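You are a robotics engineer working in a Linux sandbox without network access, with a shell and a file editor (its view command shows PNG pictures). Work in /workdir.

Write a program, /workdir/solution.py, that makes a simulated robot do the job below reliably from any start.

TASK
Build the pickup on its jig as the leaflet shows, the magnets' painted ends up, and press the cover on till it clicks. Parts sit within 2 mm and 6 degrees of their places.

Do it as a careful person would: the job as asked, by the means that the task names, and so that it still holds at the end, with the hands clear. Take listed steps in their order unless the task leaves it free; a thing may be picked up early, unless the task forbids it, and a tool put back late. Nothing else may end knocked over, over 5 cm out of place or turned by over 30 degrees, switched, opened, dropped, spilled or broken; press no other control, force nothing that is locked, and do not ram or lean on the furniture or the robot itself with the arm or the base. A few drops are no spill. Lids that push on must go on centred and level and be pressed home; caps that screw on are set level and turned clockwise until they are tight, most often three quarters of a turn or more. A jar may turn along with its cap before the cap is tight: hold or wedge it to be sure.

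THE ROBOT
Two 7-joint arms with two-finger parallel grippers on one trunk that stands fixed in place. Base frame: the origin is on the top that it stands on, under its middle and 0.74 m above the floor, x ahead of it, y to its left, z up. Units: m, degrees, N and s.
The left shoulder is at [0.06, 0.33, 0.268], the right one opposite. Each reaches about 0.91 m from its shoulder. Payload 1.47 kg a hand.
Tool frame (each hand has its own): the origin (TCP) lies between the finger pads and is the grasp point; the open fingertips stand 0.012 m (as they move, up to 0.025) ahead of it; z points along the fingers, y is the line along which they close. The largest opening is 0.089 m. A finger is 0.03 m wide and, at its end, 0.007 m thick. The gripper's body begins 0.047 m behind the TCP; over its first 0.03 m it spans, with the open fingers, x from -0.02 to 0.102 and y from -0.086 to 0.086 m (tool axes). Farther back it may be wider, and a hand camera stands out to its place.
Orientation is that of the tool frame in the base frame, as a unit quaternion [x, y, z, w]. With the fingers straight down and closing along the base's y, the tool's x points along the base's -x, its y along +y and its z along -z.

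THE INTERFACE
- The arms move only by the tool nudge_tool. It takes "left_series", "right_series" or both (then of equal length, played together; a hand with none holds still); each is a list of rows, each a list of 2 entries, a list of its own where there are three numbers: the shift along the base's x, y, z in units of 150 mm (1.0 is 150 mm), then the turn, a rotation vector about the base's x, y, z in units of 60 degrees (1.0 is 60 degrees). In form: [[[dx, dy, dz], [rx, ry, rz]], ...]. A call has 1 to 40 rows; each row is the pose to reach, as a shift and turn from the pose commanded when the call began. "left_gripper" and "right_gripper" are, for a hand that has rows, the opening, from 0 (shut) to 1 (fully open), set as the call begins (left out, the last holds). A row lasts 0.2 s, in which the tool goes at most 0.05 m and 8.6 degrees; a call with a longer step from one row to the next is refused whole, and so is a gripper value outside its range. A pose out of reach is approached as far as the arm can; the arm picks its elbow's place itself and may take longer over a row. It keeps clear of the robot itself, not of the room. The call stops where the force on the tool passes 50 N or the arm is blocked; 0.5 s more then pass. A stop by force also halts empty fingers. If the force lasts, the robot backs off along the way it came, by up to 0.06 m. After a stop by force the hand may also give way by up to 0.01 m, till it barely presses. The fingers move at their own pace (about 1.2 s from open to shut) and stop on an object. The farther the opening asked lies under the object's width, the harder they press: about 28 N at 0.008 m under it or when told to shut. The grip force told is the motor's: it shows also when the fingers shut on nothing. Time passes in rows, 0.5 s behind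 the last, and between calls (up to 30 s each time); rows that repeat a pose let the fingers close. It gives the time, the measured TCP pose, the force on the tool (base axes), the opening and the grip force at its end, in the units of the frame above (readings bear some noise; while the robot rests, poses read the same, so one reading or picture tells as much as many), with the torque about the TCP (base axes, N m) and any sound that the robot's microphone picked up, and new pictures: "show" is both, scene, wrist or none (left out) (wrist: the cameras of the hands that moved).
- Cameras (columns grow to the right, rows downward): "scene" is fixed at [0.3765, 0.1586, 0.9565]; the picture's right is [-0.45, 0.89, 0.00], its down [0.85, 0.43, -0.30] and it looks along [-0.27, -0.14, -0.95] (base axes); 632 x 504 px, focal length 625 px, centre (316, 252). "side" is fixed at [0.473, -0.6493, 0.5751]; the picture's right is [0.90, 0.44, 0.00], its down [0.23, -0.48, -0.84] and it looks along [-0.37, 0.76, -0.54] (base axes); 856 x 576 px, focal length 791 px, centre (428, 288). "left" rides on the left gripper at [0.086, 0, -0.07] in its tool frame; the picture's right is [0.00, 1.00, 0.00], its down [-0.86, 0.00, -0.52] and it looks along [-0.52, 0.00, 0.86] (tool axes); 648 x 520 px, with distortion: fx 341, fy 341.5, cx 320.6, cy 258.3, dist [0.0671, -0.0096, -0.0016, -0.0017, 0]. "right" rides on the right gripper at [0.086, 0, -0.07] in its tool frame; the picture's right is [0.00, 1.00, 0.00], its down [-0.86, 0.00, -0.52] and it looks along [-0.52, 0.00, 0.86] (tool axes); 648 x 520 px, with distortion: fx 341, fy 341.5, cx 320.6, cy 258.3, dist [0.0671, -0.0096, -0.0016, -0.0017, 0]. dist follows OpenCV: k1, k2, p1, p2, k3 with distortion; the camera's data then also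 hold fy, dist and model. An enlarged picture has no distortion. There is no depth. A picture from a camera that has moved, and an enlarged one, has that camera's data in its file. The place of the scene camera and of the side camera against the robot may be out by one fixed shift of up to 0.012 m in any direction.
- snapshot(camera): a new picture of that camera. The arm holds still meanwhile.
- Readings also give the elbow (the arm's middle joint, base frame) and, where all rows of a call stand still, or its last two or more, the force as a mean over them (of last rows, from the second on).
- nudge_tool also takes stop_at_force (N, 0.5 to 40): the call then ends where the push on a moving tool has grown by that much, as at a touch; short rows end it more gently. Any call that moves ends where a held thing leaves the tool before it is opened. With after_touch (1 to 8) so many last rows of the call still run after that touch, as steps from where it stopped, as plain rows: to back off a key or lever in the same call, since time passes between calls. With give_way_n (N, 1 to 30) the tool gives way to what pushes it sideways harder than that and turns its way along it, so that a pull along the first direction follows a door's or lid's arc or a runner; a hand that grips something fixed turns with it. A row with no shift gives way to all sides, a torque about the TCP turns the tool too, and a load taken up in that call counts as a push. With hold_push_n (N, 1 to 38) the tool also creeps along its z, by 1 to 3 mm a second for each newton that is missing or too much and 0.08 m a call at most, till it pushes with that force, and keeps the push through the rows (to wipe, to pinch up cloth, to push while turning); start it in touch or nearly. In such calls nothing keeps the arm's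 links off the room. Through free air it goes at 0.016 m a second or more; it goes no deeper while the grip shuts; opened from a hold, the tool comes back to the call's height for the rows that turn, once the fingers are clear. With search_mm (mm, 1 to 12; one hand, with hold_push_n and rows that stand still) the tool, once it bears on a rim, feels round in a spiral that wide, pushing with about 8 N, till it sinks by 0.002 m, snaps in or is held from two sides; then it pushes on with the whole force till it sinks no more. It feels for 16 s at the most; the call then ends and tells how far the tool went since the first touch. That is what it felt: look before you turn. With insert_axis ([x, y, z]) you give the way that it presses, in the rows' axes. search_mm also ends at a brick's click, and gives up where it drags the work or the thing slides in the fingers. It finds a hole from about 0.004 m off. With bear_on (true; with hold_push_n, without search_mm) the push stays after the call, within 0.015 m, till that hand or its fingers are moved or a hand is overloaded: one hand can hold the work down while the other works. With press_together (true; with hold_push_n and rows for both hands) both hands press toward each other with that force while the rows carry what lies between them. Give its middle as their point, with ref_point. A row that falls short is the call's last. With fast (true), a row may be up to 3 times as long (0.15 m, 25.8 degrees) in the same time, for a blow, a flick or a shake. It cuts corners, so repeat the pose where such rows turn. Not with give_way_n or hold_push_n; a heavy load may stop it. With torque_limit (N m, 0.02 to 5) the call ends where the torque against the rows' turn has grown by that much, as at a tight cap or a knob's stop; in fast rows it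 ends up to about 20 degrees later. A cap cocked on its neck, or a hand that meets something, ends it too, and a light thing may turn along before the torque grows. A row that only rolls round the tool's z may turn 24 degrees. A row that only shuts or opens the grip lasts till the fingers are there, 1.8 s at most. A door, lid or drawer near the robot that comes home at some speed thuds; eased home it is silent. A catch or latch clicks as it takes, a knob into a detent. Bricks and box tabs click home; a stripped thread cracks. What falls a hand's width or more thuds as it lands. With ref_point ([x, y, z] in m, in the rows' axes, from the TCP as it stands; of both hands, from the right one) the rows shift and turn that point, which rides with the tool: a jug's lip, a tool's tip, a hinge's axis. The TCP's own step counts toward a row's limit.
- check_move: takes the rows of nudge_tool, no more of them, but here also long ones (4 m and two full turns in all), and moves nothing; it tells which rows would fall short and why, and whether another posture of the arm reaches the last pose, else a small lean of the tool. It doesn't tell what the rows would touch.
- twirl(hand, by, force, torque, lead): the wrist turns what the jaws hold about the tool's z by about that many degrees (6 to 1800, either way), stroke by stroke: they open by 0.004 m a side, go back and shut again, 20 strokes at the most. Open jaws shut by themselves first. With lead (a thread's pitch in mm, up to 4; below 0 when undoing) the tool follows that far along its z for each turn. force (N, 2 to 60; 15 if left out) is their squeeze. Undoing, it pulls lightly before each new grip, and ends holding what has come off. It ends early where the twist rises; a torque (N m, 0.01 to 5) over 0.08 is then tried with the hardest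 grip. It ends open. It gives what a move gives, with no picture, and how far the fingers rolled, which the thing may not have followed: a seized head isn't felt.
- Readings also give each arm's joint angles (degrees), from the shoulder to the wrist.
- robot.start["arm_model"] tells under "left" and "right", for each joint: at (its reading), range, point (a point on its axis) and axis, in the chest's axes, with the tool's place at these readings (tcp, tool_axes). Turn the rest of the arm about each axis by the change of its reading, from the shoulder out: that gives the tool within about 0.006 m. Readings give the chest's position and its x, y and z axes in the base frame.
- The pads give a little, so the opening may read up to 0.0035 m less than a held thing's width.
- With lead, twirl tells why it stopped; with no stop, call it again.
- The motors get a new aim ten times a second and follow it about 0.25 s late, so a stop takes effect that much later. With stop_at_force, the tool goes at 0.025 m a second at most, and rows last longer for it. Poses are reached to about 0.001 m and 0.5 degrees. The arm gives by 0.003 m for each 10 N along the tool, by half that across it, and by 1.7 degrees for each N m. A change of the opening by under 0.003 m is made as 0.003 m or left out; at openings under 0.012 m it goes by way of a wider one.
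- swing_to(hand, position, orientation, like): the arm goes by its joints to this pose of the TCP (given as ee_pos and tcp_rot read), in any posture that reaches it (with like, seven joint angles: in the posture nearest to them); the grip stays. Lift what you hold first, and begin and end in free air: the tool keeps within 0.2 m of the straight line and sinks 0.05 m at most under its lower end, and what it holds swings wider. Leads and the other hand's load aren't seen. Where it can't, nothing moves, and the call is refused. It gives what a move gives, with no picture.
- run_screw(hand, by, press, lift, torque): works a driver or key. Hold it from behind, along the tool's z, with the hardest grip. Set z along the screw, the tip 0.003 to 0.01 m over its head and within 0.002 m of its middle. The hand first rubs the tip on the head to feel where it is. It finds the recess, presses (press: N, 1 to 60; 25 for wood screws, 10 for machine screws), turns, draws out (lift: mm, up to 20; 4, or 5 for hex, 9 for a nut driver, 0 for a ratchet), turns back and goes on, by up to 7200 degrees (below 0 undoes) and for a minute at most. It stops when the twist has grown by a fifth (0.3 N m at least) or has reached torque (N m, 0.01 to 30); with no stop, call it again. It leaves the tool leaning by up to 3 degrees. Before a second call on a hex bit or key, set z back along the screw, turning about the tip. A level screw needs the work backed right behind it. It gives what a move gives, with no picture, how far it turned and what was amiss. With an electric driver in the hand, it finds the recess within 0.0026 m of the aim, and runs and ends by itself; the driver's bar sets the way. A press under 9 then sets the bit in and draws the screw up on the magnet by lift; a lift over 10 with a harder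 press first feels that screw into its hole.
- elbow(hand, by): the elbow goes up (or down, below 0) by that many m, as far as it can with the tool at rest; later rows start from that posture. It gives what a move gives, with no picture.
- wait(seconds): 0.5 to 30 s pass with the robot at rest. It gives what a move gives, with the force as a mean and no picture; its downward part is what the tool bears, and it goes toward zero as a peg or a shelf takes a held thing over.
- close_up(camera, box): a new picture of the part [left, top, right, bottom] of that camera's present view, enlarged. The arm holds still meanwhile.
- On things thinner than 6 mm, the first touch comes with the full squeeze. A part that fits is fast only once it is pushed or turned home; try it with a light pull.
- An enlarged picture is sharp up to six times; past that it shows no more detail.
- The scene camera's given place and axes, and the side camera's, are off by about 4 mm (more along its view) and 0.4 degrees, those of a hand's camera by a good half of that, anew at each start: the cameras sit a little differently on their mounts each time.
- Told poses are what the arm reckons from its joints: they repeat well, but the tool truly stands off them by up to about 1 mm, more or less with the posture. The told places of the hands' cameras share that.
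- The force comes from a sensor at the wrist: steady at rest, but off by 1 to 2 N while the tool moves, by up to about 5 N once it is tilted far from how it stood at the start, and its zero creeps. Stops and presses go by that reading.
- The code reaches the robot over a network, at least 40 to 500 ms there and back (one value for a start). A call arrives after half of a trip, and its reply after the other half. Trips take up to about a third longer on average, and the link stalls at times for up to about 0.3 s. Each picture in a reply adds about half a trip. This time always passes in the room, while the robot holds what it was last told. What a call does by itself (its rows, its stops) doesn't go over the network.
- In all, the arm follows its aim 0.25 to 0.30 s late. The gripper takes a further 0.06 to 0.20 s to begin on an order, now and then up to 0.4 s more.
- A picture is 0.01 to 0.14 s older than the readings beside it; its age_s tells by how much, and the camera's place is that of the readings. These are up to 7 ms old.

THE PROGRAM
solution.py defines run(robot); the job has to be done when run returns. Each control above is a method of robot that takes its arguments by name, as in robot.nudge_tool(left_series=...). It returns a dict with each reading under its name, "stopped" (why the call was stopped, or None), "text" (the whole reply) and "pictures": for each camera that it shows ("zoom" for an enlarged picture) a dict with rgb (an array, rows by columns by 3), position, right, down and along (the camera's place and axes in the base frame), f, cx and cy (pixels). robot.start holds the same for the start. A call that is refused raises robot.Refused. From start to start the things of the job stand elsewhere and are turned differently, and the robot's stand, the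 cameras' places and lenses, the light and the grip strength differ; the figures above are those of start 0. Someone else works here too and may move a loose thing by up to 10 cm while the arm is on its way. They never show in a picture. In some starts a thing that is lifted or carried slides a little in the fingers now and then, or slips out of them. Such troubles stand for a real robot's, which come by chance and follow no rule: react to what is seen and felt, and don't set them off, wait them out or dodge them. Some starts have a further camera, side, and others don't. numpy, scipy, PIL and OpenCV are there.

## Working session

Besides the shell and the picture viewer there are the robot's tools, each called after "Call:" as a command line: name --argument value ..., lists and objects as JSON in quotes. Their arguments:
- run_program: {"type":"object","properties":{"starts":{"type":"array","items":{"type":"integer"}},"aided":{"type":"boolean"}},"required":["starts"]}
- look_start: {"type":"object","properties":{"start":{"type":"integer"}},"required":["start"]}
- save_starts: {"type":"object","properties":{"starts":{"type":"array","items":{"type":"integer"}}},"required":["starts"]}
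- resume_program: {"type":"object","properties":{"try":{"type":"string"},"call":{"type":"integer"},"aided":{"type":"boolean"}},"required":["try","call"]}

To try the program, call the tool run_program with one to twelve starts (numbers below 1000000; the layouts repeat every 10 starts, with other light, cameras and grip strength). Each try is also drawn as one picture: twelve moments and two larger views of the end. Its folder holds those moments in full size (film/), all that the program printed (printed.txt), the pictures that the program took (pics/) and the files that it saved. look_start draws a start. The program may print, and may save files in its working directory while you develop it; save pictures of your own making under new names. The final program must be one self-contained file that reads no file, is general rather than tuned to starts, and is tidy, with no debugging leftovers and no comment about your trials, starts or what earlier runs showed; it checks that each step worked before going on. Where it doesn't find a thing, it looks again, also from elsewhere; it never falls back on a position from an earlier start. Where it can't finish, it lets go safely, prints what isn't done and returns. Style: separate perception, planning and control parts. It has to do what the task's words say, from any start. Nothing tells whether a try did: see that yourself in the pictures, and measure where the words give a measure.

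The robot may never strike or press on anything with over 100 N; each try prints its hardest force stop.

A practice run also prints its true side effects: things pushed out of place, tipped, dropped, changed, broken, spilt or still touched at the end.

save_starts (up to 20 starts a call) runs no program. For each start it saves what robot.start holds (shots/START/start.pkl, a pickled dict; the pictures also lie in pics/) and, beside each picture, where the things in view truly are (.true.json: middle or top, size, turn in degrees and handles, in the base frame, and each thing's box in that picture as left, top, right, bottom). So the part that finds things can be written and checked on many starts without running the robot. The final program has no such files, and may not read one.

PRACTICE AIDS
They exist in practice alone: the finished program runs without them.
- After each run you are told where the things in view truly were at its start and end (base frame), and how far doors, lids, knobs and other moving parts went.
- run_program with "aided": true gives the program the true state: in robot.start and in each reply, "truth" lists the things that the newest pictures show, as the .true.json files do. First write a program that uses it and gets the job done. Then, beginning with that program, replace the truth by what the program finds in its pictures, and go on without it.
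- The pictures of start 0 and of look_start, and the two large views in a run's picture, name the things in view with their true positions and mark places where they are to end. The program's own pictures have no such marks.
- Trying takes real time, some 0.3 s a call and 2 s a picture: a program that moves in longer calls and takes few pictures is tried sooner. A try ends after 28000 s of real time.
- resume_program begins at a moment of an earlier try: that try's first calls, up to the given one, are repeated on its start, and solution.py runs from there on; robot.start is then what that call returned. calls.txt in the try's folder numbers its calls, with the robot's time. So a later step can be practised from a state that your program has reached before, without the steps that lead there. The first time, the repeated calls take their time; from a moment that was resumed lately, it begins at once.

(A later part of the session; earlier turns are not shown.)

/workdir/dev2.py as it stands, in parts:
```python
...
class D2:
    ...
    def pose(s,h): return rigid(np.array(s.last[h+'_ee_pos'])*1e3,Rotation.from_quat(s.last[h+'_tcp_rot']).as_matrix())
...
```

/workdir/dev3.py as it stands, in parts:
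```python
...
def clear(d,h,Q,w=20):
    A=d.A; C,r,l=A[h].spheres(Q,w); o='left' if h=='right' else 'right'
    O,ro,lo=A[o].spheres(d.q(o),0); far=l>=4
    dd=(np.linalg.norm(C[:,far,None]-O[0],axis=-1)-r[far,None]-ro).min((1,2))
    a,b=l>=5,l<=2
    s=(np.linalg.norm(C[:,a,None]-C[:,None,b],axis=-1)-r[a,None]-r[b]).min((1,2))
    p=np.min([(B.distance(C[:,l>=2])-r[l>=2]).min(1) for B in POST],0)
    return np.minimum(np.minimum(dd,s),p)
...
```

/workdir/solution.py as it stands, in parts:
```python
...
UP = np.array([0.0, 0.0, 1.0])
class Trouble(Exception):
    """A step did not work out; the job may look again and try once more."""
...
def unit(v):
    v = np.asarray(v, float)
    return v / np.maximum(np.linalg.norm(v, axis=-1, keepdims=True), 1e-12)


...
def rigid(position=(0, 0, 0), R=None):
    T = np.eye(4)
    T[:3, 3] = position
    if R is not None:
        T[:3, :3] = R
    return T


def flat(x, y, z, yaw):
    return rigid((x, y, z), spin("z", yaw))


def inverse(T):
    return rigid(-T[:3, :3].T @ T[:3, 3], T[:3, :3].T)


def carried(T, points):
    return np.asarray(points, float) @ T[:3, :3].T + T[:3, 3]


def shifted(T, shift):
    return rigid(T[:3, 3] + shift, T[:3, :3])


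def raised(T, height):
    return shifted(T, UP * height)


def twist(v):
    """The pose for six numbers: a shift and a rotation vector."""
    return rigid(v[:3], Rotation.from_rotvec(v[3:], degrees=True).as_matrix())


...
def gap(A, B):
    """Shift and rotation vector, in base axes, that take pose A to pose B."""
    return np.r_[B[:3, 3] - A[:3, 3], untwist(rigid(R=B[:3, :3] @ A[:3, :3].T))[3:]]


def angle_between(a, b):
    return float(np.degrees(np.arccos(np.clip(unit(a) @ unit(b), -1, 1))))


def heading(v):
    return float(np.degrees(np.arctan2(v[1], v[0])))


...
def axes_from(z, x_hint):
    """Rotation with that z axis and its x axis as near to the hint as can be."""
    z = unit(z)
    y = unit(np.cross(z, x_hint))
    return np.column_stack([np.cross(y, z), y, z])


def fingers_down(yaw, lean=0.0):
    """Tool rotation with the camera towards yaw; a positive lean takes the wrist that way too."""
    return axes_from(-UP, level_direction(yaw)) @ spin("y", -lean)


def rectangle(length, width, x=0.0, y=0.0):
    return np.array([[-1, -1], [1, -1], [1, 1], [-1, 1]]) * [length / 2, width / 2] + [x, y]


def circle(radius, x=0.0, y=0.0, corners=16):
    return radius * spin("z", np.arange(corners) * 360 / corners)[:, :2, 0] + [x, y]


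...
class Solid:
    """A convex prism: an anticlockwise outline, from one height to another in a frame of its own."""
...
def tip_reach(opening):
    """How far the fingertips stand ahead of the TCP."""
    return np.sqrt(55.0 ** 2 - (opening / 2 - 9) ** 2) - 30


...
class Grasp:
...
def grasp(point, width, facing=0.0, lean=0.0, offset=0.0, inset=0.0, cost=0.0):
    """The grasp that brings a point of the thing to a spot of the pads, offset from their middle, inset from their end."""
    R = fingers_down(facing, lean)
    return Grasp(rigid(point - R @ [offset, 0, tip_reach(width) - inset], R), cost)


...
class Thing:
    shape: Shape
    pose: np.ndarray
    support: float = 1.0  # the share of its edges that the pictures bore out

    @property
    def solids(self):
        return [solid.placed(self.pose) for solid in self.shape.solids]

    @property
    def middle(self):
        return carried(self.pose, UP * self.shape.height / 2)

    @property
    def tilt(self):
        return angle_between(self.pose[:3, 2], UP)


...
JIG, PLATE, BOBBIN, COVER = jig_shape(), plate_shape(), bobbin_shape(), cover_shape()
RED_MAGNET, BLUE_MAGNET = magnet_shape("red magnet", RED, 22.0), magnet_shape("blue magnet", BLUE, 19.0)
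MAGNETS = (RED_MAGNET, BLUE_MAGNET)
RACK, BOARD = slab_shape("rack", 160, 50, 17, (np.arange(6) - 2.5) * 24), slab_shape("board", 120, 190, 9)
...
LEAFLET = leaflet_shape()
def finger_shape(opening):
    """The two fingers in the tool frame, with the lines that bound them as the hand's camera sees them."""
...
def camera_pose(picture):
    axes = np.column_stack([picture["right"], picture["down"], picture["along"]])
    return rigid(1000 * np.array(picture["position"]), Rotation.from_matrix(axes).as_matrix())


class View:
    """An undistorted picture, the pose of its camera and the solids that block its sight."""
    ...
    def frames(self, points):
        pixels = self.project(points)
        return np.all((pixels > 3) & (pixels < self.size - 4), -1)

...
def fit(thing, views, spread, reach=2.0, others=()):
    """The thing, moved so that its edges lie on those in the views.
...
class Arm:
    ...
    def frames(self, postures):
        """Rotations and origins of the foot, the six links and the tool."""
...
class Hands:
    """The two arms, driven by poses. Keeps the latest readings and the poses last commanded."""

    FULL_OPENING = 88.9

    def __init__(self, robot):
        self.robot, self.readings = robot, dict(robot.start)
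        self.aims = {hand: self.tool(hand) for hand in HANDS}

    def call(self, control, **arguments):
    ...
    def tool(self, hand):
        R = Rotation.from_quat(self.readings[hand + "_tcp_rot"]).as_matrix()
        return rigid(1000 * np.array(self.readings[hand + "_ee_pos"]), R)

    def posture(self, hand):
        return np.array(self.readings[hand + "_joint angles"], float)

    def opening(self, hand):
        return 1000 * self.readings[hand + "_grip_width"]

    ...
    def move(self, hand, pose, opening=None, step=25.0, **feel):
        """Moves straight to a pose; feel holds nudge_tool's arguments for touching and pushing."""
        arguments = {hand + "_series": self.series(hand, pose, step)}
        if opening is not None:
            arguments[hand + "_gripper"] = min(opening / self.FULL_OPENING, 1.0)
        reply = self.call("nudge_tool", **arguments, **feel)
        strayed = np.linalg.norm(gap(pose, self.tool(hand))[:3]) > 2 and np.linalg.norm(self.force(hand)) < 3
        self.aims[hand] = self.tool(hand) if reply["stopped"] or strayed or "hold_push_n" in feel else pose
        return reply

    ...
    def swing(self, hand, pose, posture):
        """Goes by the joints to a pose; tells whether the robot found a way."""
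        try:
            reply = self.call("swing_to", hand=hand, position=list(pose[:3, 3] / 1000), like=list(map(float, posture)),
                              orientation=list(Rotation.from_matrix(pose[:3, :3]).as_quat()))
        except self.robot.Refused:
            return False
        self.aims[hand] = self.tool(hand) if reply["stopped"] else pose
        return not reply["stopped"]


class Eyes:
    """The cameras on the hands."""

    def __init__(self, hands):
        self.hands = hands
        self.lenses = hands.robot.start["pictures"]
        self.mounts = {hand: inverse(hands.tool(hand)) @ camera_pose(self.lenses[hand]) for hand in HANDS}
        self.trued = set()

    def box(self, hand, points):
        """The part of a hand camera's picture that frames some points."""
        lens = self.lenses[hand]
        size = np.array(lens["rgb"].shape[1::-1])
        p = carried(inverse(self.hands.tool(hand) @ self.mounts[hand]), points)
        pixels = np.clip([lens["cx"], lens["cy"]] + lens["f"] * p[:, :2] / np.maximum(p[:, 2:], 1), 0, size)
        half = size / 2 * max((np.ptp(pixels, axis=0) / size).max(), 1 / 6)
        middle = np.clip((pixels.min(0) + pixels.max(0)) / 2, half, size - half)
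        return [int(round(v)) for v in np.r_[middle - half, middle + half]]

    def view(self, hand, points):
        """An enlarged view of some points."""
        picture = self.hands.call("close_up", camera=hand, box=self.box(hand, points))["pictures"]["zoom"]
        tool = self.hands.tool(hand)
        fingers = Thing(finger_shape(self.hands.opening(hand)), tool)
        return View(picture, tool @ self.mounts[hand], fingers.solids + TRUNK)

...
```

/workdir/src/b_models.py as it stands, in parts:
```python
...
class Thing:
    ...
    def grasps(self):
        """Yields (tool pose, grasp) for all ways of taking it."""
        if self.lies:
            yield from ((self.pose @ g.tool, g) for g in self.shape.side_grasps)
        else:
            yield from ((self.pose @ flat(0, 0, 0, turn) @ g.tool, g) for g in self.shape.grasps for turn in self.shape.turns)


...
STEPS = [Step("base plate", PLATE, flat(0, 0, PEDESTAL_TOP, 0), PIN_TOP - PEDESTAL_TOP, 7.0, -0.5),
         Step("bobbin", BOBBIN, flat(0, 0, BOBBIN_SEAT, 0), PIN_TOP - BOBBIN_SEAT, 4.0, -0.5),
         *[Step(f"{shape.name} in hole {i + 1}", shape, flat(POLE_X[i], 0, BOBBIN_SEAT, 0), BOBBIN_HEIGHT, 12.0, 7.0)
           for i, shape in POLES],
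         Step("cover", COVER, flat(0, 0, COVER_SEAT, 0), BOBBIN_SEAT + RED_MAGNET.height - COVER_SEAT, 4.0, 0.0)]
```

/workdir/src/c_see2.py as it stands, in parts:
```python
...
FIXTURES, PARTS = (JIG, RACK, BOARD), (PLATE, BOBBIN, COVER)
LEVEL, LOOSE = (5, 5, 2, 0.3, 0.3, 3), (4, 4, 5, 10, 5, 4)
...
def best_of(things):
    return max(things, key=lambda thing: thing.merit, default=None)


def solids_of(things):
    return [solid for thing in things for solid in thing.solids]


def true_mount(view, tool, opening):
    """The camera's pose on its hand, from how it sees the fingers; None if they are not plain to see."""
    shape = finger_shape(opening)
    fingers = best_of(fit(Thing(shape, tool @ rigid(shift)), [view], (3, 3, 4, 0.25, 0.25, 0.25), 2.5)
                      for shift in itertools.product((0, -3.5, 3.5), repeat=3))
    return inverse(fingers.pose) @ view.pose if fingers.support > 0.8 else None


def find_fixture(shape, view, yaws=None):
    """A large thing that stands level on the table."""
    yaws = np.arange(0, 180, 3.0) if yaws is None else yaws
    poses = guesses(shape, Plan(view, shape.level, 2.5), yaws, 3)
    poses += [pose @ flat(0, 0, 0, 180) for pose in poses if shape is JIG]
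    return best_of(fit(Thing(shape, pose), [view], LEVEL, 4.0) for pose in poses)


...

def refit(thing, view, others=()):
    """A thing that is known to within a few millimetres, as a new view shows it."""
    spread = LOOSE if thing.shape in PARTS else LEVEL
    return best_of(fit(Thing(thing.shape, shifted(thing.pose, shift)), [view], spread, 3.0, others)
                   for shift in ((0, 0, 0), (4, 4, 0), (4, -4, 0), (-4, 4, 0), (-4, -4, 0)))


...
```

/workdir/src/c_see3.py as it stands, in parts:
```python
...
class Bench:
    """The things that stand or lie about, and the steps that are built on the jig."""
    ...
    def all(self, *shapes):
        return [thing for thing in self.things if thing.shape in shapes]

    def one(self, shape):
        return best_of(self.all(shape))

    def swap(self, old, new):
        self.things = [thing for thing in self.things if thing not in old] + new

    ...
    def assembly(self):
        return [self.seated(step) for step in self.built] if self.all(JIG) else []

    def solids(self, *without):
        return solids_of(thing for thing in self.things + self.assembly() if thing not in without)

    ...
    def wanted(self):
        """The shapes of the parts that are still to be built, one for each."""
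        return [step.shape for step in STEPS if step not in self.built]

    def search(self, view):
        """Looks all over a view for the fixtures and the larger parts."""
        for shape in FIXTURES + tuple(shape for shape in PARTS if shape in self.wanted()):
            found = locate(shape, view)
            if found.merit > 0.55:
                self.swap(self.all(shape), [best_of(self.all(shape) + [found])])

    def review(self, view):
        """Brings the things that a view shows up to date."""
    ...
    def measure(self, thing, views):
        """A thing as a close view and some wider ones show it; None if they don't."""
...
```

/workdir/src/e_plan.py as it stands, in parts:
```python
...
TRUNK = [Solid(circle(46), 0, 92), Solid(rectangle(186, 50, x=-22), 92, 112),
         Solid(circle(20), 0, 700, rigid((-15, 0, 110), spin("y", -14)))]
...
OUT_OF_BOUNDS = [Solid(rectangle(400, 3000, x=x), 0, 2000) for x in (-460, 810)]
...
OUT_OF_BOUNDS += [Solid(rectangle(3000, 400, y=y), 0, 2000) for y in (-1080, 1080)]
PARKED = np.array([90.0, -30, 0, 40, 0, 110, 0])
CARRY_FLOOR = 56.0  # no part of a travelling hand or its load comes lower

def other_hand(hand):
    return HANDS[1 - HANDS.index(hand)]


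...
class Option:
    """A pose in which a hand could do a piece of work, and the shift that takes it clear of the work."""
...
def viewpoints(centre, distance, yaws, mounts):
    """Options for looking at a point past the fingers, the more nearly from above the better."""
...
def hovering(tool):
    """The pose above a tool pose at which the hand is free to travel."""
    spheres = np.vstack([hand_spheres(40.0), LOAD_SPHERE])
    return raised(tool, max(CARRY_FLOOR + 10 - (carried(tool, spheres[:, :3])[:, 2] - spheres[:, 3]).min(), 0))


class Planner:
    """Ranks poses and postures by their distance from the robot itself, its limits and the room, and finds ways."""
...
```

```bash
cd /workdir && cat > src/f_control.py <<'E'


# ======================================================================================
# Control: the arms and their cameras
# ======================================================================================

class Hands:
    """The two arms, driven by poses. Keeps the latest readings and the poses last commanded."""

    FULL_OPENING = 88.9

    def __init__(self, robot):
        self.robot, self.readings = robot, dict(robot.start)
        self.aims = {hand: self.tool(hand) for hand in HANDS}

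    def call(self, control, **arguments):
        try:
            reply = getattr(self.robot, control)(**arguments)
        except self.robot.Refused as refusal:
            raise Trouble(f"the robot refused a move: {refusal}") from refusal
        self.readings.update(reply)
        return reply

    def tool(self, hand):
        R = Rotation.from_quat(self.readings[hand + "_tcp_rot"]).as_matrix()
        return rigid(1000 * np.array(self.readings[hand + "_ee_pos"]), R)

    def posture(self, hand):
        return np.array(self.readings[hand + "_joint angles"], float)

    def postures(self):
        return {hand: self.posture(hand) for hand in HANDS}

    def opening(self, hand):
        return 1000 * self.readings[hand + "_grip_width"]

    def nudge(self, hand, pose, step, opening=None, **feel):
        """Plays the rows of a straight move to a pose; feel holds nudge_tool's arguments for touching and pushing."""
        way = gap(self.aims[hand], pose)
        count = int(np.ceil(max(np.linalg.norm(way[:3]) / step, np.linalg.norm(way[3:]) / 6, 1)))
        rows = np.linspace(0, way / np.repeat([150, 60], 3), min(count, 40) + 1)[1:]
        arguments = {hand + "_series": rows.reshape(-1, 2, 3).tolist()}
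        if opening is not None:
            arguments[hand + "_gripper"] = min(opening / self.FULL_OPENING, 1.0)
        reply = self.call("nudge_tool", **arguments, **feel)
        arrived = not reply["stopped"] and np.linalg.norm(gap(pose, self.tool(hand))[:3]) < 3
        self.aims[hand] = pose if arrived else self.tool(hand)
        return reply

    def move(self, hand, pose, opening=None, step=25.0):
        """Moves straight through free air."""
        reply = self.nudge(hand, pose, step, opening)
        if self.aims[hand] is not pose:
            raise Trouble(reply["stopped"] or f"the {hand} hand fell short of its pose")

    def set_opening(self, hand, opening):
        self.nudge(hand, self.aims[hand], 1.0, opening)

    def feel_towards(self, hand, pose, force):
        """Moves slowly to a pose, or till the push has grown by a force."""
        start = self.aims[hand]
        reply = self.nudge(hand, pose, 2.0, stop_at_force=force)
        if "row's line" in (reply["stopped"] or ""):
            way = unit(gap(start, pose)[:3])
            self.aims[hand] = shifted(start, way * (gap(start, self.tool(hand))[:3] @ way))
        return reply

    def feel_for_hole(self, hand, force, width):
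        """Presses down and feels round in a spiral till the held thing sinks in."""
        self.nudge(hand, self.aims[hand], 1.0, hold_push_n=force, search_mm=width, insert_axis=[0, 0, -1])
        self.aims[hand] = self.tool(hand)

    def line_up(self, hand, pose, shifts, point=np.eye(4)):
        """Nears a pose by way of some shifts from it, trimming off how far a point of the tool stays beside its way.

        Gives the pose to command in order to reach the one wanted.
        """
        aim = pose @ point
        for shift in shifts:
            self.move(hand, shifted(aim, shift) @ inverse(point), step=12.0)
            error = gap(self.tool(hand) @ point, shifted(pose @ point, shift))
            error[:3] -= unit(shift) * (unit(shift) @ error[:3])
            trim = twist(0.7 * error)
            aim = rigid(aim[:3, 3] + trim[:3, 3], trim[:3, :3] @ aim[:3, :3])
        return aim @ inverse(point)

    def swing(self, hand, pose, posture):
        """Goes by the joints to a pose."""
        reply = self.call("swing_to", hand=hand, position=(pose[:3, 3] / 1000).tolist(), like=posture.tolist(),
                          orientation=Rotation.from_matrix(pose[:3, :3]).as_quat().tolist())
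        self.aims[hand] = self.tool(hand) if reply["stopped"] else pose
        if reply["stopped"]:
            raise Trouble(reply["stopped"])


class Eyes:
    """The cameras on the hands."""

    def __init__(self, hands):
        self.hands = hands
        self.lenses = hands.robot.start["pictures"]
        self.mounts = {hand: inverse(hands.tool(hand)) @ camera_pose(self.lenses[hand]) for hand in HANDS}
        self.trued = set()

    def box(self, hand, points):
        """The part of a hand camera's picture that frames some points."""
        lens = self.lenses[hand]
        size = np.array(lens["rgb"].shape[1::-1])
        p = carried(inverse(self.hands.tool(hand) @ self.mounts[hand]), points)
        pixels = np.clip([lens["cx"], lens["cy"]] + lens["f"] * p[:, :2] / np.maximum(p[:, 2:], 1), 0, size)
        half = size / 2 * max((np.ptp(pixels, axis=0) / size).max(), 1 / 6)
        middle = np.clip((pixels.min(0) + pixels.max(0)) / 2, half, size - half)
        return [int(round(v)) for v in np.r_[middle - half, middle + half]]

    def view(self, hand, points):
        """An enlarged view of some points."""
        picture = self.hands.call("close_up", camera=hand, box=self.box(hand, points))["pictures"]["zoom"]
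        tool = self.hands.tool(hand)
        fingers = Thing(finger_shape(self.hands.opening(hand)), tool)
        return View(picture, tool @ self.mounts[hand], fingers.solids + TRUNK)

    def view_round(self, hand, centre, radius):
        return self.view(hand, centre + np.c_[circle(radius), np.zeros(16)])

    def true_up(self, hand):
        """Measures, once, how a camera sits on its empty hand."""
        if hand not in self.trued:
            self.hands.set_opening(hand, 40)
            tool = self.hands.tool(hand)
            view = self.view(hand, carried(tool, [(18, -42, 28), (18, 42, 28), (-16, -42, -12), (-16, 42, -12)]))
            view.blinds = []
            mount = true_mount(view, tool, self.hands.opening(hand))
            if mount is not None:
                self.mounts[hand] = mount
                self.trued.add(hand)
E
cat > src/g_job.py <<'E'


# ======================================================================================
# The job
# ======================================================================================

@dataclass
class Hold:
    """A part in a hand."""
    pick: Option
    grip: np.ndarray  # the part's pose in the tool frame


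class Job:
    STATIONS = [(180, -260), (180, 0), (180, 260), (180, -500), (180, 500), (-100, -150), (-100, 150)]
    ATTEMPTS = 6

    def __init__(self, robot):
        self.hands, self.planner, self.bench = Hands(robot), Planner(robot.start), Bench()
        self.eyes = Eyes(self.hands)
        self.hold, self.behind = None, [UNSEEN_TABLE]

    def run(self):
        for hand in HANDS:
            tool = self.hands.tool(hand)
            self.hands.move(hand, raised(tool, max(380 - tool[2, 3], 0)))
        for step in STEPS:
            self.build(step)

    def build(self, step):
        for _ in range(self.ATTEMPTS):
            try:
                if not self.hold:
                    self.pick(step)
                self.place(step)
                self.bench.built.append(step)
                return
            except Trouble as trouble:
                print(f"{step.name}: {trouble}")
                self.recover()
        raise Trouble(f"gave up on the {step.name}")

    def recover(self):
        if self.hold and not self.still_holds():
            self.hold = None
        if not self.hold:
            self.bench.swap(self.bench.all(*FIXTURES, *PARTS, *MAGNETS), [])

    # ---------------------------------------------------------------------- getting about

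    def room(self, *without):
        return self.bench.solids(*without) + self.behind + OUT_OF_BOUNDS

    def ranked(self, options, shape, *without):
        return self.planner.ranked(options, self.hands.postures(), shape.width, shape.opening, self.room(*without))

    def rise(self, hand):
        hover = hovering(self.hands.aims[hand])
        if hover[2, 3] > self.hands.aims[hand][2, 3] + 3:
            self.hands.move(hand, hover)

    def swing_round(self, hand, goal):
        self.rise(hand)
        route = self.planner.route(hand, self.hands.posture(hand), goal, self.hands.opening(hand), self.room(),
                                   self.hands.posture(other_hand(hand)))
        if route is None:
            raise Trouble(f"no clear way for the {hand} arm")
        for posture in route:
            self.hands.swing(hand, self.planner.arms[hand].tool(posture), posture)

    def park(self, hand):
        if np.abs(self.hands.posture(hand) - PARKED).max() > 20:
            self.swing_round(hand, PARKED)

    def is_at(self, option):
        """Whether a short straight move takes the hand to an option's pose."""
        posture, way = self.hands.posture(option.hand), gap(self.hands.tool(option.hand), option.hover)
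        return np.abs(posture - option.posture).max() < 20 and np.linalg.norm(way[:2]) < 25 and np.linalg.norm(way[3:]) < 16

    def go_above(self, option):
        self.park(other_hand(option.hand))
        if not self.is_at(option):
            self.swing_round(option.hand, option.posture)
        if not self.hold:
            self.eyes.true_up(option.hand)

    # ---------------------------------------------------------------------- looking

    def look_down_at(self, x, y, length, width):
        centre = np.array([x, y, 0.0])
        options = viewpoints(centre, 480, (0, 180), self.eyes.mounts)
        for option in self.planner.ranked(options, self.hands.postures(), 40, 40, self.room()):
            self.go_above(option)
            return self.eyes.view(option.hand, centre + np.c_[rectangle(length, width), np.zeros(4)])
        return None

    def survey(self, step):
        """Looks over the table, and farther afield as long as the jig or a step's part is missing."""
        bench, views = self.bench, []
        for count, station in enumerate(self.STATIONS):
            if count >= 3 and bench.all(JIG) and bench.all(step.shape):
                break
            views += filter(None, [self.look_down_at(*station, 370, 460)])
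            bench.search(views[-1])
            if count == 2 and bench.all(JIG) and not bench.all(LEAFLET):
                self.find_leaflet()
            while count >= 2 and views:
                bench.review(views.pop())
        for shape in (JIG, step.shape):
            if not bench.all(shape):
                raise Trouble(f"the {shape.name} is nowhere to be seen")

    def find_leaflet(self):
        jig = self.bench.one(JIG).pose
        view = self.look_down_at(*carried(jig, (0, 220, 0))[:2], 260, 600)
        leaflet = view and find_fixture(LEAFLET, view, heading(jig[:3, 0]) + np.arange(-30, 31, 1.5))
        if leaflet and leaflet.support > 0.45:
            self.bench.swap([], [leaflet])
        self.behind = [back_row(jig, 230 if self.bench.all(LEAFLET) else 165)]

    # ---------------------------------------------------------------------- picking

    def placings(self, step, hand, grip, *without):
        seat = self.bench.seated(step).pose
        options = [Option(hand, raised(seat @ flat(0, 0, 0, turn), step.caught) @ inverse(grip), 0.0, UP * 22)
                   for turn in step.shape.turns]
        return self.ranked(options, step.shape, *without)

    def plan_pick(self, step, things):
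        """The cheapest way of taking one of some things that also lets the hand set it in its place."""
        best, placing = None, {}
        for thing in things:
            options = [Option(hand, tool, g.cost, 22 * (UP if thing.lies else thing.pose[:3, 2]), thing, g)
                       for tool, g in thing.grasps() for hand in HANDS]
            for option in itertools.islice(self.ranked(options, step.shape, thing), 40):
                if best and option.cost > best.cost - 25:
                    break
                key = option.hand, option.grasp
                if key not in placing:
                    placing[key] = next(self.placings(step, option.hand, inverse(option.grasp.tool), thing), None)
                if placing[key] and (not best or option.cost + placing[key].cost < best.cost):
                    best = replace(option, cost=option.cost + placing[key].cost)
        if not best:
            raise Trouble("no way of taking it and setting it in")
        return best

    def follow_up(self, option, thing):
        """The same option for its thing as newly seen, if that still serves."""
        if thing.lies != option.thing.lies:
            return None
        tool = min((tool for tool, g in thing.grasps() if g is option.grasp),
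                   key=lambda tool: np.linalg.norm(gap(tool, option.tool)[3:]))
        again = replace(option, tool=tool, thing=thing, cost=0.0, posture=None, way_out=22 * (UP if thing.lies else thing.pose[:3, 2]))
        return next(filter(self.is_at, self.ranked([again], thing.shape, thing)), None)

    def approach(self, step):
        """Brings a hand close over a step's part, looking ever more closely; gives the grasp to take."""
        bench, eyes = self.bench, self.eyes
        for _ in range(5):
            if not (bench.all(JIG) and bench.all(step.shape)):
                self.survey(step)
            option = self.plan_pick(step, bench.all(step.shape))
            self.go_above(option)
            self.hands.move(option.hand, option.hover, step.shape.opening)
            wide = eyes.view_round(option.hand, option.thing.middle, 100)
            bench.review(wide)
            thing = bench.nearest(step.shape, option.thing.middle, 20)
            option = thing and self.follow_up(option, thing)
            if not option:
                continue
            self.hands.move(option.hand, option.close)
            close = eyes.view_round(option.hand, thing.middle, 52)
            measured = bench.measure(thing, [close, wide])
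            bench.swap([thing], [measured] if measured else [])
            option = measured and self.follow_up(option, measured)
            if option:
                return option
        raise Trouble("it could not be made out well enough to take it")

    def pick(self, step):
        option = self.approach(step)
        hands, hand, thing = self.hands, option.hand, option.thing
        self.planner.shunned.append(option)
        hands.feel_towards(hand, hands.line_up(hand, option.tool, [0.85 * option.way_out]), 4)
        if gap(option.tool, hands.tool(hand))[:3] @ unit(option.way_out) > 2:
            raise Trouble("the fingers met something on their way down")
        hands.set_opening(hand, 0)
        self.hold = Hold(option, inverse(option.grasp.tool))
        if not self.still_holds():
            width = hands.opening(hand)
            self.let_go()
            raise Trouble(f"the fingers closed to {width:.1f} mm")
        self.bench.swap([thing], [])
        self.planner.shunned.clear()
        hands.move(hand, option.close, step=8.0)

    def still_holds(self):
        return abs(self.hands.opening(self.hold.pick.hand) - self.hold.pick.thing.shape.width) < 1.2

    def let_go(self):
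        pick, self.hold = self.hold.pick, None
        self.hands.set_opening(pick.hand, pick.thing.shape.opening)

    # ---------------------------------------------------------------------- placing

    def view_assembly(self, hand, step, held=()):
        """Looks at the assembly and corrects where it is believed to stand."""
        bench = self.bench
        base = bench.seated(STEPS[1]) if STEPS[1] in bench.built else bench.one(JIG)
        view = self.eyes.view(hand, np.vstack([thing.corners for thing in (base, *held)]))
        if not bench.sight_assembly(view, solids_of(held)):
            raise Trouble("the jig is not where it was")
        return view

    def sight_held(self, step):
        """Measures the assembly and the held part in one picture; gives the tool pose that seats the part."""
        hand = self.hold.pick.hand
        tool = self.hands.tool(hand)
        view = self.view_assembly(hand, step, [Thing(step.shape, tool @ self.hold.grip)])
        held = find_held(step.shape, tool, self.hold.grip, view)
        if held.support < 0.4:
            raise Trouble("it can't be made out between the fingers")
        self.hold.grip = inverse(tool) @ held.pose
        seat = self.bench.seated(step).pose
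        return min((seat @ flat(0, 0, 0, turn) @ inverse(self.hold.grip) for turn in step.shape.turns),
                   key=lambda pose: np.linalg.norm(gap(tool, pose)[3:]))

    def place(self, step):
        hands, hand = self.hands, self.hold.pick.hand
        option = next(self.placings(step, hand, self.hold.grip), None)
        if not option:
            raise Trouble("the hand can't bring it to its place")
        self.go_above(option)
        goal = raised(option.tool, -step.caught)
        sighting = max(solid.high + solid.pose[2, 3] for solid in solids_of([self.bench.one(JIG)] + self.bench.assembly())) + 6
        sighting -= step.seat[2, 3]
        for _ in range(3):
            hands.move(hand, raised(goal, sighting))
            goal, before = self.sight_held(step), goal
            way = gap(before, goal)
            if np.linalg.norm(way[:3]) < 2.5 and np.linalg.norm(way[3:]) < 2:
                break
        self.insert(step, goal)
        self.let_go()
        hands.move(hand, raised(hands.aims[hand], 24), step=10.0)
        self.finish_seating(step, hand)

    def insert(self, step, goal):
        """Lowers the held part on to its pins or into its hole, by touch."""
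        hands, hand = self.hands, self.hold.pick.hand

        def lift():
            return gap(goal, hands.tool(hand))[2]

        aim = hands.line_up(hand, goal, [UP * (step.mouth + 3.5), UP * (step.mouth + 1.5)], self.hold.grip)
        hands.feel_towards(hand, raised(aim, step.aim), 8 if step.shape is COVER else 4)
        if lift() > step.caught + 1 and step.shape in MAGNETS:
            hands.feel_for_hole(hand, 6, 3)
            hands.move(hand, raised(hands.aims[hand], 1.5))
        if lift() > step.caught + 1 or not self.still_holds():
            raise Trouble(f"it stays {lift():.1f} mm above its seat")

    def finish_seating(self, step, hand):
        """Sees that a part that was let go is home, and presses on it if not."""
        for _ in range(3):
            lift = self.bench.lift_of(step, self.view_assembly(hand, step))
            if lift is None:
                raise Trouble("it is not in its place")
            if lift < 0.8 and step.shape is not COVER:
                return
            if self.press(step):
                return
        raise Trouble("it does not go home")

    def press(self, step):
        """Presses a part down with the fingertips; tells whether it clicked."""
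        hands, seated = self.hands, self.bench.seated(step)
        opening, force = (10.0, 30) if step.shape is COVER else (0.0, 6)
        top = Grasp(rigid(UP * (step.shape.height + tip_reach(opening)), fingers_down(0)), 0.0)
        options = [Option(hand, seated.pose @ flat(0, 0, 0, turn) @ raised(top.tool, 5), 0.0, UP * 15)
                   for hand in HANDS for turn in (0, 180)]
        option = next(self.planner.ranked(options, hands.postures(), opening, opening, self.room()), None)
        if not option:
            raise Trouble("no hand can press on it")
        self.go_above(option)
        hands.move(option.hand, option.close, opening)
        aim = hands.line_up(option.hand, option.tool, [UP * 10, UP * 7])
        reply = hands.feel_towards(option.hand, raised(aim, -20), force)
        hands.move(option.hand, raised(aim, 20), 40, step=10.0)
        return "snap" in reply["text"]


def run(robot):
    job = Job(robot)
    try:
        job.run()
    except Trouble as trouble:
        print("Not finished:", trouble)
    for hand in HANDS:
        job.rise(hand)
E
python3 - <<'E'
def sub(path, a, b, n=1):
    s=open(path).read(); assert a in s, (path, a); open(path,'w').write(s.replace(a,b,n))
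sub('/workdir/src/e_plan.py','''PARKED =''','''UNSEEN_TABLE = Solid(rectangle(1300, 1300, x=150), 0, 280)
PARKED =''')
sub('/workdir/src/e_plan.py','''def other_hand''','''def back_row(jig, distance):
    """Whatever may stand along the back of the table, from some way behind the jig."""
    return Solid(rectangle(3000, 600, y=distance + 300), 0, 300, jig)


def other_hand''')
open('/workdir/src/c_see3.py','a').write('''
    def nearest(self, shape, point, within):
        near = [thing for thing in self.all(shape) if np.linalg.norm(thing.middle - point) < within]
        return min(near, key=lambda thing: np.linalg.norm(thing.middle - point), default=None)

    def sight_assembly(self, view, others):
        """Takes the jig's pose from a close view, by the bobbin once that is on; tells whether it was seen."""
        jig = self.one(JIG)
        if STEPS[1] in self.built:
            others = others + solids_of(part for part in self.assembly() if part.shape in MAGNETS)
            base, seat = refit(self.seated(STEPS[1]), view, others, LEVEL), STEPS[1].seat
        else:
            base, seat = refit(jig, view, others + solids_of(self.assembly())), np.eye(4)
        if base.support > 0.5:
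            self.swap([jig], [replace(base, shape=JIG, pose=base.pose @ inverse(seat))])
        return base.support > 0.5

    def lift_of(self, step, view):
        """How far a part stands above its seat; None if the view doesn't show it there."""
        seated = self.seated(step)
        others = solids_of(part for part in self.assembly() if step.shape is not COVER or part.shape in MAGNETS)
        found = best_of(fit(Thing(step.shape, raised(seated.pose, lift)), [view], (0.3, 0.3, 3, 2, 2, 0.5), 1.2, others)
                        for lift in np.arange(0, step.caught + 2, 2.0))
        return float(gap(seated.pose, found.pose)[2]) if found.support > 0.5 else None
''')
sub('/workdir/src/c_see2.py','''def refit(thing, view, others=()):
    """A thing that is known to within a few millimetres, as a new view shows it."""
    spread = LOOSE if thing.shape in PARTS else LEVEL
''','''def refit(thing, view, others=(), spread=None):
    """A thing that is known to within a few millimetres, as a new view shows it."""
    spread = spread or (LOOSE if thing.shape in PARTS else LEVEL)
''')
open('/workdir/src/c_see2.py','a').write('''

def find_held(shape, tool, grip, view):
    """A part between the fingers, which may have shifted in the plane of their pads."""
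    spread = (1.5, 0.3, 1.0, 0.5, 3, 0.01) if shape in MAGNETS else (3, 0.5, 2, 2, 3, 0.7)
    if shape in MAGNETS:
        grip = rigid(grip[:3, 3], axes_from(grip[:3, 2], np.cross((0, 1, 0), grip[:3, 2])))
    return best_of(fit(Thing(shape, tool @ grip @ rigid(shift)), [view], spread, 2.0)
                   for shift in ((0, 0, 0), (3, 0, 0), (-3, 0, 0), (0, 0, -3)))
''')
E
cat > dev_tail.py <<'E'


import pickle as _pickle, time as _time, traceback as _tb, functools as _ft
np.set_printoptions(precision=1, suppress=True, linewidth=200)
_LOG = open('log.txt', 'w'); _R = [None]; _SNAP = []
def _log(*a):
    r = _R[0]; print(f'[{len(r.log):3d} {r.t:5.0f}]', *a, file=_LOG, flush=True)
class _Rec:
    def __init__(s, robot):
        s.r, s.start, s.Refused, s.log, s.t0, s.t, s.truth = robot, robot.start, robot.Refused, [], _time.time(), 0, {}
    def __getattr__(s, name):
        def f(**kw):
            try: r = getattr(s.r, name)(**kw)
            except s.r.Refused as e:
                s.log.append((name, kw, 'Refused: ' + str(e))); _log('   REFUSED', name, str(e)[:200]); raise
            s.log.append((name, kw, r)); s.t = r.get('t', s.t)
            if name == 'close_up':
                s.truth = r.get('truth', []); _log('   picture', kw['camera'])
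            else:
                h = kw.get('hand') or ('left' if 'left_series' in kw else 'right')
                extra = [l for l in r['text'].split('\n') if not l.startswith(('left_', 'right_', 'chest', 't:', 'left joints', 'right joints'))]
                q = np.array(r[h + '_joint angles'])
                _log('  ', name[:5], h[0], np.array(r[h + '_ee_pos']) * 1e3, 'w', round(r[h + '_grip_width'] * 1e3, 1), 'F', np.array(r[h + '_force']), q.round().astype(int),
                     ('dq %.0f' % np.abs(q - kw['like']).max()) if 'like' in kw else '', *[f'{k}={v}' for k, v in kw.items() if k in ('stop_at_force', 'search_mm')], ' | '.join(extra)[:170])
            return r
        return f
_NAME = {PLATE: 'copper base plate', BOBBIN: 'wound bobbin', COVER: 'pickup cover', JIG: 'pickup jig', RACK: 'magnet rack', BOARD: 'pickup parts board', RED_MAGNET: 'red-tipped pole magnet', BLUE_MAGNET: 'blue-tipped pole magnet', LEAFLET: 'pickup leaflet'}
def _s(t):
    if isinstance(t, Thing):
        s = f'<{t.shape.name[:6]} {t.pose[:3, 3]} y{heading(t.pose[:3, 0]):.0f} t{t.tilt:.1f} s{t.support:.2f}/{t.sight:.2f}'
        c = t.middle if t.shape not in (PLATE, BOBBIN) else t.middle - 4 * t.pose[:3, 1]
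        cand = [x for x in _R[0].truth if x['name'] == _NAME.get(t.shape) and 'centre' in x]
        if cand and t.shape is not LEAFLET:
            x = min(cand, key=lambda x: np.linalg.norm(np.array(x['centre']) * 1e3 - c)); e = c - np.array(x['centre']) * 1e3
            if np.linalg.norm(e) < 30: s += f" err{e} tt{x.get('tilt')}"
        return s + '>'
    if isinstance(t, Option):
        return f'<opt {t.hand} c{t.cost:.0f} {t.tool[:3, 3]} lean{angle_between(t.tool[:3, 2], -UP):.0f} yaw{heading(t.tool[:3, 0]):.0f} g{t.grasp.cost if t.grasp else 0:.0f} {None if t.posture is None else t.posture.round().astype(int)}>'
    if isinstance(t, Step): return t.name
    if isinstance(t, list): return '[' + ' '.join(_s(x) for x in t) + ']'
    if isinstance(t, np.ndarray): return str(t[:3, 3] if t.shape == (4, 4) else t)
    return str(t)
def _wrap(owner, name, show=lambda a, r: _s(r)):
    f = owner[name] if isinstance(owner, dict) else getattr(owner, name)
    def g(*a, **k):
        t0 = _time.process_time(); r = f(*a, **k); _log(name, show(a, r), f'({_time.process_time() - t0:.1f}s)'); return r
    owner.__setitem__(name, g) if isinstance(owner, dict) else setattr(owner, name, g)
def _snap(tag, view, things): _SNAP.append((len(_R[0].log), tag, view.pose, [(t.shape.name, t.pose) for t in things if t]))
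def _things(a, r): _snap('review', a[1], a[0].things); return '\n      '.join([''] + [_s(t) for t in a[0].things if a[1].frames(t.middle)])
exec(open('/workdir/dev_wraps.py').read()) if False else None
_wrap(Bench, 'review', _things)
_wrap(Bench, 'measure', lambda a, r: (_snap('measure', a[2][0], [r]), _s(r))[1])
_wrap(Bench, 'sight_assembly', lambda a, r: (_snap('jig', a[1], [a[0].one(JIG)] + a[0].assembly()), f'{r} {_s(a[0].one(JIG))}')[1])
_wrap(Bench, 'lift_of')
_wrap(globals(), 'find_held', lambda a, r: (_snap('held', a[3], [r]), f'{_s(r)} moved {gap(a[2], inverse(a[1]) @ r.pose)}')[1])
_wrap(globals(), 'true_mount', lambda a, r: None if r is None else gap(inverse(a[1]) @ a[0].pose, r))
_wrap(Job, 'plan_pick'); _wrap(Job, 'follow_up'); _wrap(Job, 'press'); _wrap(Job, 'find_leaflet', lambda a, r: _s(a[0].bench.all(LEAFLET)))
_wrap(Planner, 'route', lambda a, r: r and len(r)); _wrap(Planner, 'explore', lambda a, r: r and len(r))
_wrap(Job, 'build', lambda a, r: '=========== done ' + a[1].name)
_print = print
def print(*a, **k):
    if not k: _print(f'[{len(_R[0].log)}]', *a); _log('!!!!', *a)
    else: _print(*a, **k)
_run = run
def run(robot):
    rec = _R[0] = _Rec(robot)
    try: _run(rec)
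    except Exception: print(_tb.format_exc())
    print('real', round(_time.time() - rec.t0), 'cpu', round(_time.process_time()), 'sim', rec.t)
    _pickle.dump((robot.start, rec.log), open('rec.pkl', 'wb')); _pickle.dump(_SNAP, open('snap.pkl', 'wb'))
E
sed -i '/dev_wraps/d' dev_tail.py
cat > mk.sh <<'E'
cd /workdir; cat src/*.py dev_tail.py > solution.py; python3 -m pyflakes solution.py 2>/dev/null | head; python3 -c "import ast;ast.parse(open('solution.py').read())"
E
sh mk.sh
```

```text
(no output)
```

Call:
run_program --starts '[4]' --aided true

```text
start 4: the program ran to its end; ended at 3 s after 2 calls; force stops 0; side effects: none; picture: runs/017_start4/film.png
truly, at the start (base frame, m): copper base plate middle [0.108, 0.179, 0.018], turned -92.0 degrees; wound bobbin middle [0.172, 0.177, 0.017], turned -92.0 degrees; blue-tipped pole magnet middle [0.082, 0.063, 0.01], turned 96.0 degrees; blue-tipped pole magnet middle [0.177, -0.192, 0.02], turned 90.0 degrees; red-tipped pole magnet middle [0.223, -0.13, 0.011], turned 86.0 degrees; red-tipped pole magnet middle [0.142, -0.16, 0.011], turned -116.0 degrees; blue-tipped pole magnet middle [0.212, -0.185, 0.01], turned 80.0 degrees; blue-tipped pole magnet middle [0.22, -0.225, 0.01], turned -120.0 degrees; pickup cover middle [0.284, 0.126, 0.007], turned -119.0 degrees; pickup leaflet middle [0.483, 0.055, 0.133], turned -94.0 degrees; magnet rack middle [0.177, -0.18, 0.009], turned -90.0 degrees; pickup parts board middle [0.171, 0.177, 0.009], turned -92.0 degrees; pickup jig middle [0.167, 0.03, 0.019], turned -90.0 degrees; blue patch lead middle [0.321, -0.516, 0.003]
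truly, at the end (base frame, m): copper base plate middle [0.108, 0.179, 0.018], turned -92.0 degrees; wound bobbin middle [0.172, 0.177, 0.017], turned -92.0 degrees; blue-tipped pole magnet middle [0.082, 0.063, 0.01], turned 96.0 degrees; blue-tipped pole magnet middle [0.177, -0.192, 0.02], turned 90.0 degrees; red-tipped pole magnet middle [0.223, -0.13, 0.011], turned 86.0 degrees; red-tipped pole magnet middle [0.142, -0.16, 0.011], turned -116.0 degrees; blue-tipped pole magnet middle [0.212, -0.185, 0.01], turned 80.0 degrees; blue-tipped pole magnet middle [0.22, -0.225, 0.01], turned -120.0 degrees; pickup cover middle [0.284, 0.126, 0.007], turned -119.0 degrees; pickup leaflet middle [0.483, 0.055, 0.133], turned -94.0 degrees; pickup parts board middle [0.171, 0.177, 0.009], turned -92.0 degrees; pickup jig middle [0.167, 0.03, 0.019], turned -90.0 degrees; magnet rack middle [0.177, -0.18, 0.009], turned -90.0 degrees
[2] Traceback (most recent call last):
  File "solution.py", line 1674, in run
    try: _run(rec)
         ~~~~^^^^^
  File "solution.py", line 1604, in run
    job.run()
    ~~~~~~~^^
  File "solution.py", line 1336, in run
    self.build(step)
    ~~~~~~~~~~^^^^^^
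  File "solution.py", line 1654, in g
    t0 = _time.process_time(); r = f(*a, **k); _log(name, show(a, r), f'({_time.process_time() - t0:.1f}s)'); return r
                                   ~^^^^^^^^^
  File "solution.py", line 1342, in build
    self.pick(step)
    ~~~~~~~~~^^^^^^
  File "solution.py", line 1489, in pick
    option = self.approach(step)
  File "solution.py", line 1469, in approach
    self.survey(step)
    ~~~~~~~~~~~^^^^^^
  File "solution.py", line 1412, in survey
    bench.search(views[-1])
                 ~~~~~^^^^
IndexError: list index out of range

[2] real 3 cpu 1 sim 3.0
```

```bash
cd /workdir && cat > sub.py <<'E'
def sub(path, a, b, n=1):
    path='/workdir/src/'+path if '/' not in path else path
    s=open(path).read(); assert a in s, (path, a); open(path,'w').write(s.replace(a,b,n))
E
python3 - <<'E'
from sub import sub
sub('e_plan.py','UNSEEN_TABLE = Solid(rectangle(1300, 1300, x=150), 0, 280)','UNSEEN_ROWS = [Solid(rectangle(600, 3000, x=x), 0, 280) for x in (-400, 620)]  # where tall things may stand')
sub('g_job.py','[UNSEEN_TABLE]','UNSEEN_ROWS')
sub('g_job.py','''            views += filter(None, [self.look_down_at(*station, 370, 460)])
            bench.search(views[-1])
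''','''            view = self.look_down_at(*station, 370, 460)
            if view:
                bench.search(view)
                views.append(view)
''')
E
sh mk.sh; wc -l solution.py
```

```text
1679 solution.py
```

Call:
run_program --starts '[4]' --aided true

```text
start 4: the program ran to its end; ended at 584 s after 360 calls; force stops 0; side effects: none; picture: runs/018_start4/film.png
truly, at the start (base frame, m): copper base plate middle [0.108, 0.179, 0.018], turned -92.0 degrees; wound bobbin middle [0.172, 0.177, 0.017], turned -92.0 degrees; blue-tipped pole magnet middle [0.082, 0.063, 0.01], turned 96.0 degrees; blue-tipped pole magnet middle [0.177, -0.192, 0.02], turned 90.0 degrees; red-tipped pole magnet middle [0.223, -0.13, 0.011], turned 86.0 degrees; red-tipped pole magnet middle [0.142, -0.16, 0.011], turned -116.0 degrees; blue-tipped pole magnet middle [0.212, -0.185, 0.01], turned 80.0 degrees; blue-tipped pole magnet middle [0.22, -0.225, 0.01], turned -120.0 degrees; pickup cover middle [0.284, 0.126, 0.007], turned -119.0 degrees; pickup leaflet middle [0.483, 0.055, 0.133], turned -94.0 degrees; magnet rack middle [0.177, -0.18, 0.009], turned -90.0 degrees; pickup parts board middle [0.171, 0.177, 0.009], turned -92.0 degrees; pickup jig middle [0.167, 0.03, 0.019], turned -90.0 degrees; blue patch lead middle [0.321, -0.516, 0.003]
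truly, at the end (base frame, m): copper base plate middle [0.163, 0.03, 0.028], turned -90.0 degrees; wound bobbin middle [0.163, 0.03, 0.037], turned -90.0 degrees; blue-tipped pole magnet middle [0.082, 0.063, 0.01], turned 96.0 degrees; blue-tipped pole magnet middle [0.177, -0.192, 0.02], turned 90.0 degrees; red-tipped pole magnet middle [0.069, 0.045, 0.003], turned 171.0 degrees; red-tipped pole magnet middle [0.166, 0.036, 0.04], turned -57.0 degrees; blue-tipped pole magnet middle [0.212, -0.185, 0.01], turned 80.0 degrees; blue-tipped pole magnet middle [0.22, -0.225, 0.01], turned -120.0 degrees; pickup cover middle [0.284, 0.126, 0.007], turned -119.0 degrees; pickup parts board middle [0.171, 0.177, 0.009], turned -92.0 degrees; pickup jig middle [0.167, 0.03, 0.019], turned -90.0 degrees
[64] base plate: it does not go home
[117] base plate: it does not go home
[171] base plate: it does not go home
[256] red magnet in hole 3: it is not in its place
[311] red magnet in hole 3: it does not go home
[324] red magnet in hole 3: no way of taking it and setting it in
[336] red magnet in hole 3: no way of taking it and setting it in
[348] red magnet in hole 3: no way of taking it and setting it in
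[360] red magnet in hole 3: no way of taking it and setting it in
[360] Not finished: gave up on the red magnet in hole 3
[360] real 751 cpu 155 sim 583.7
```

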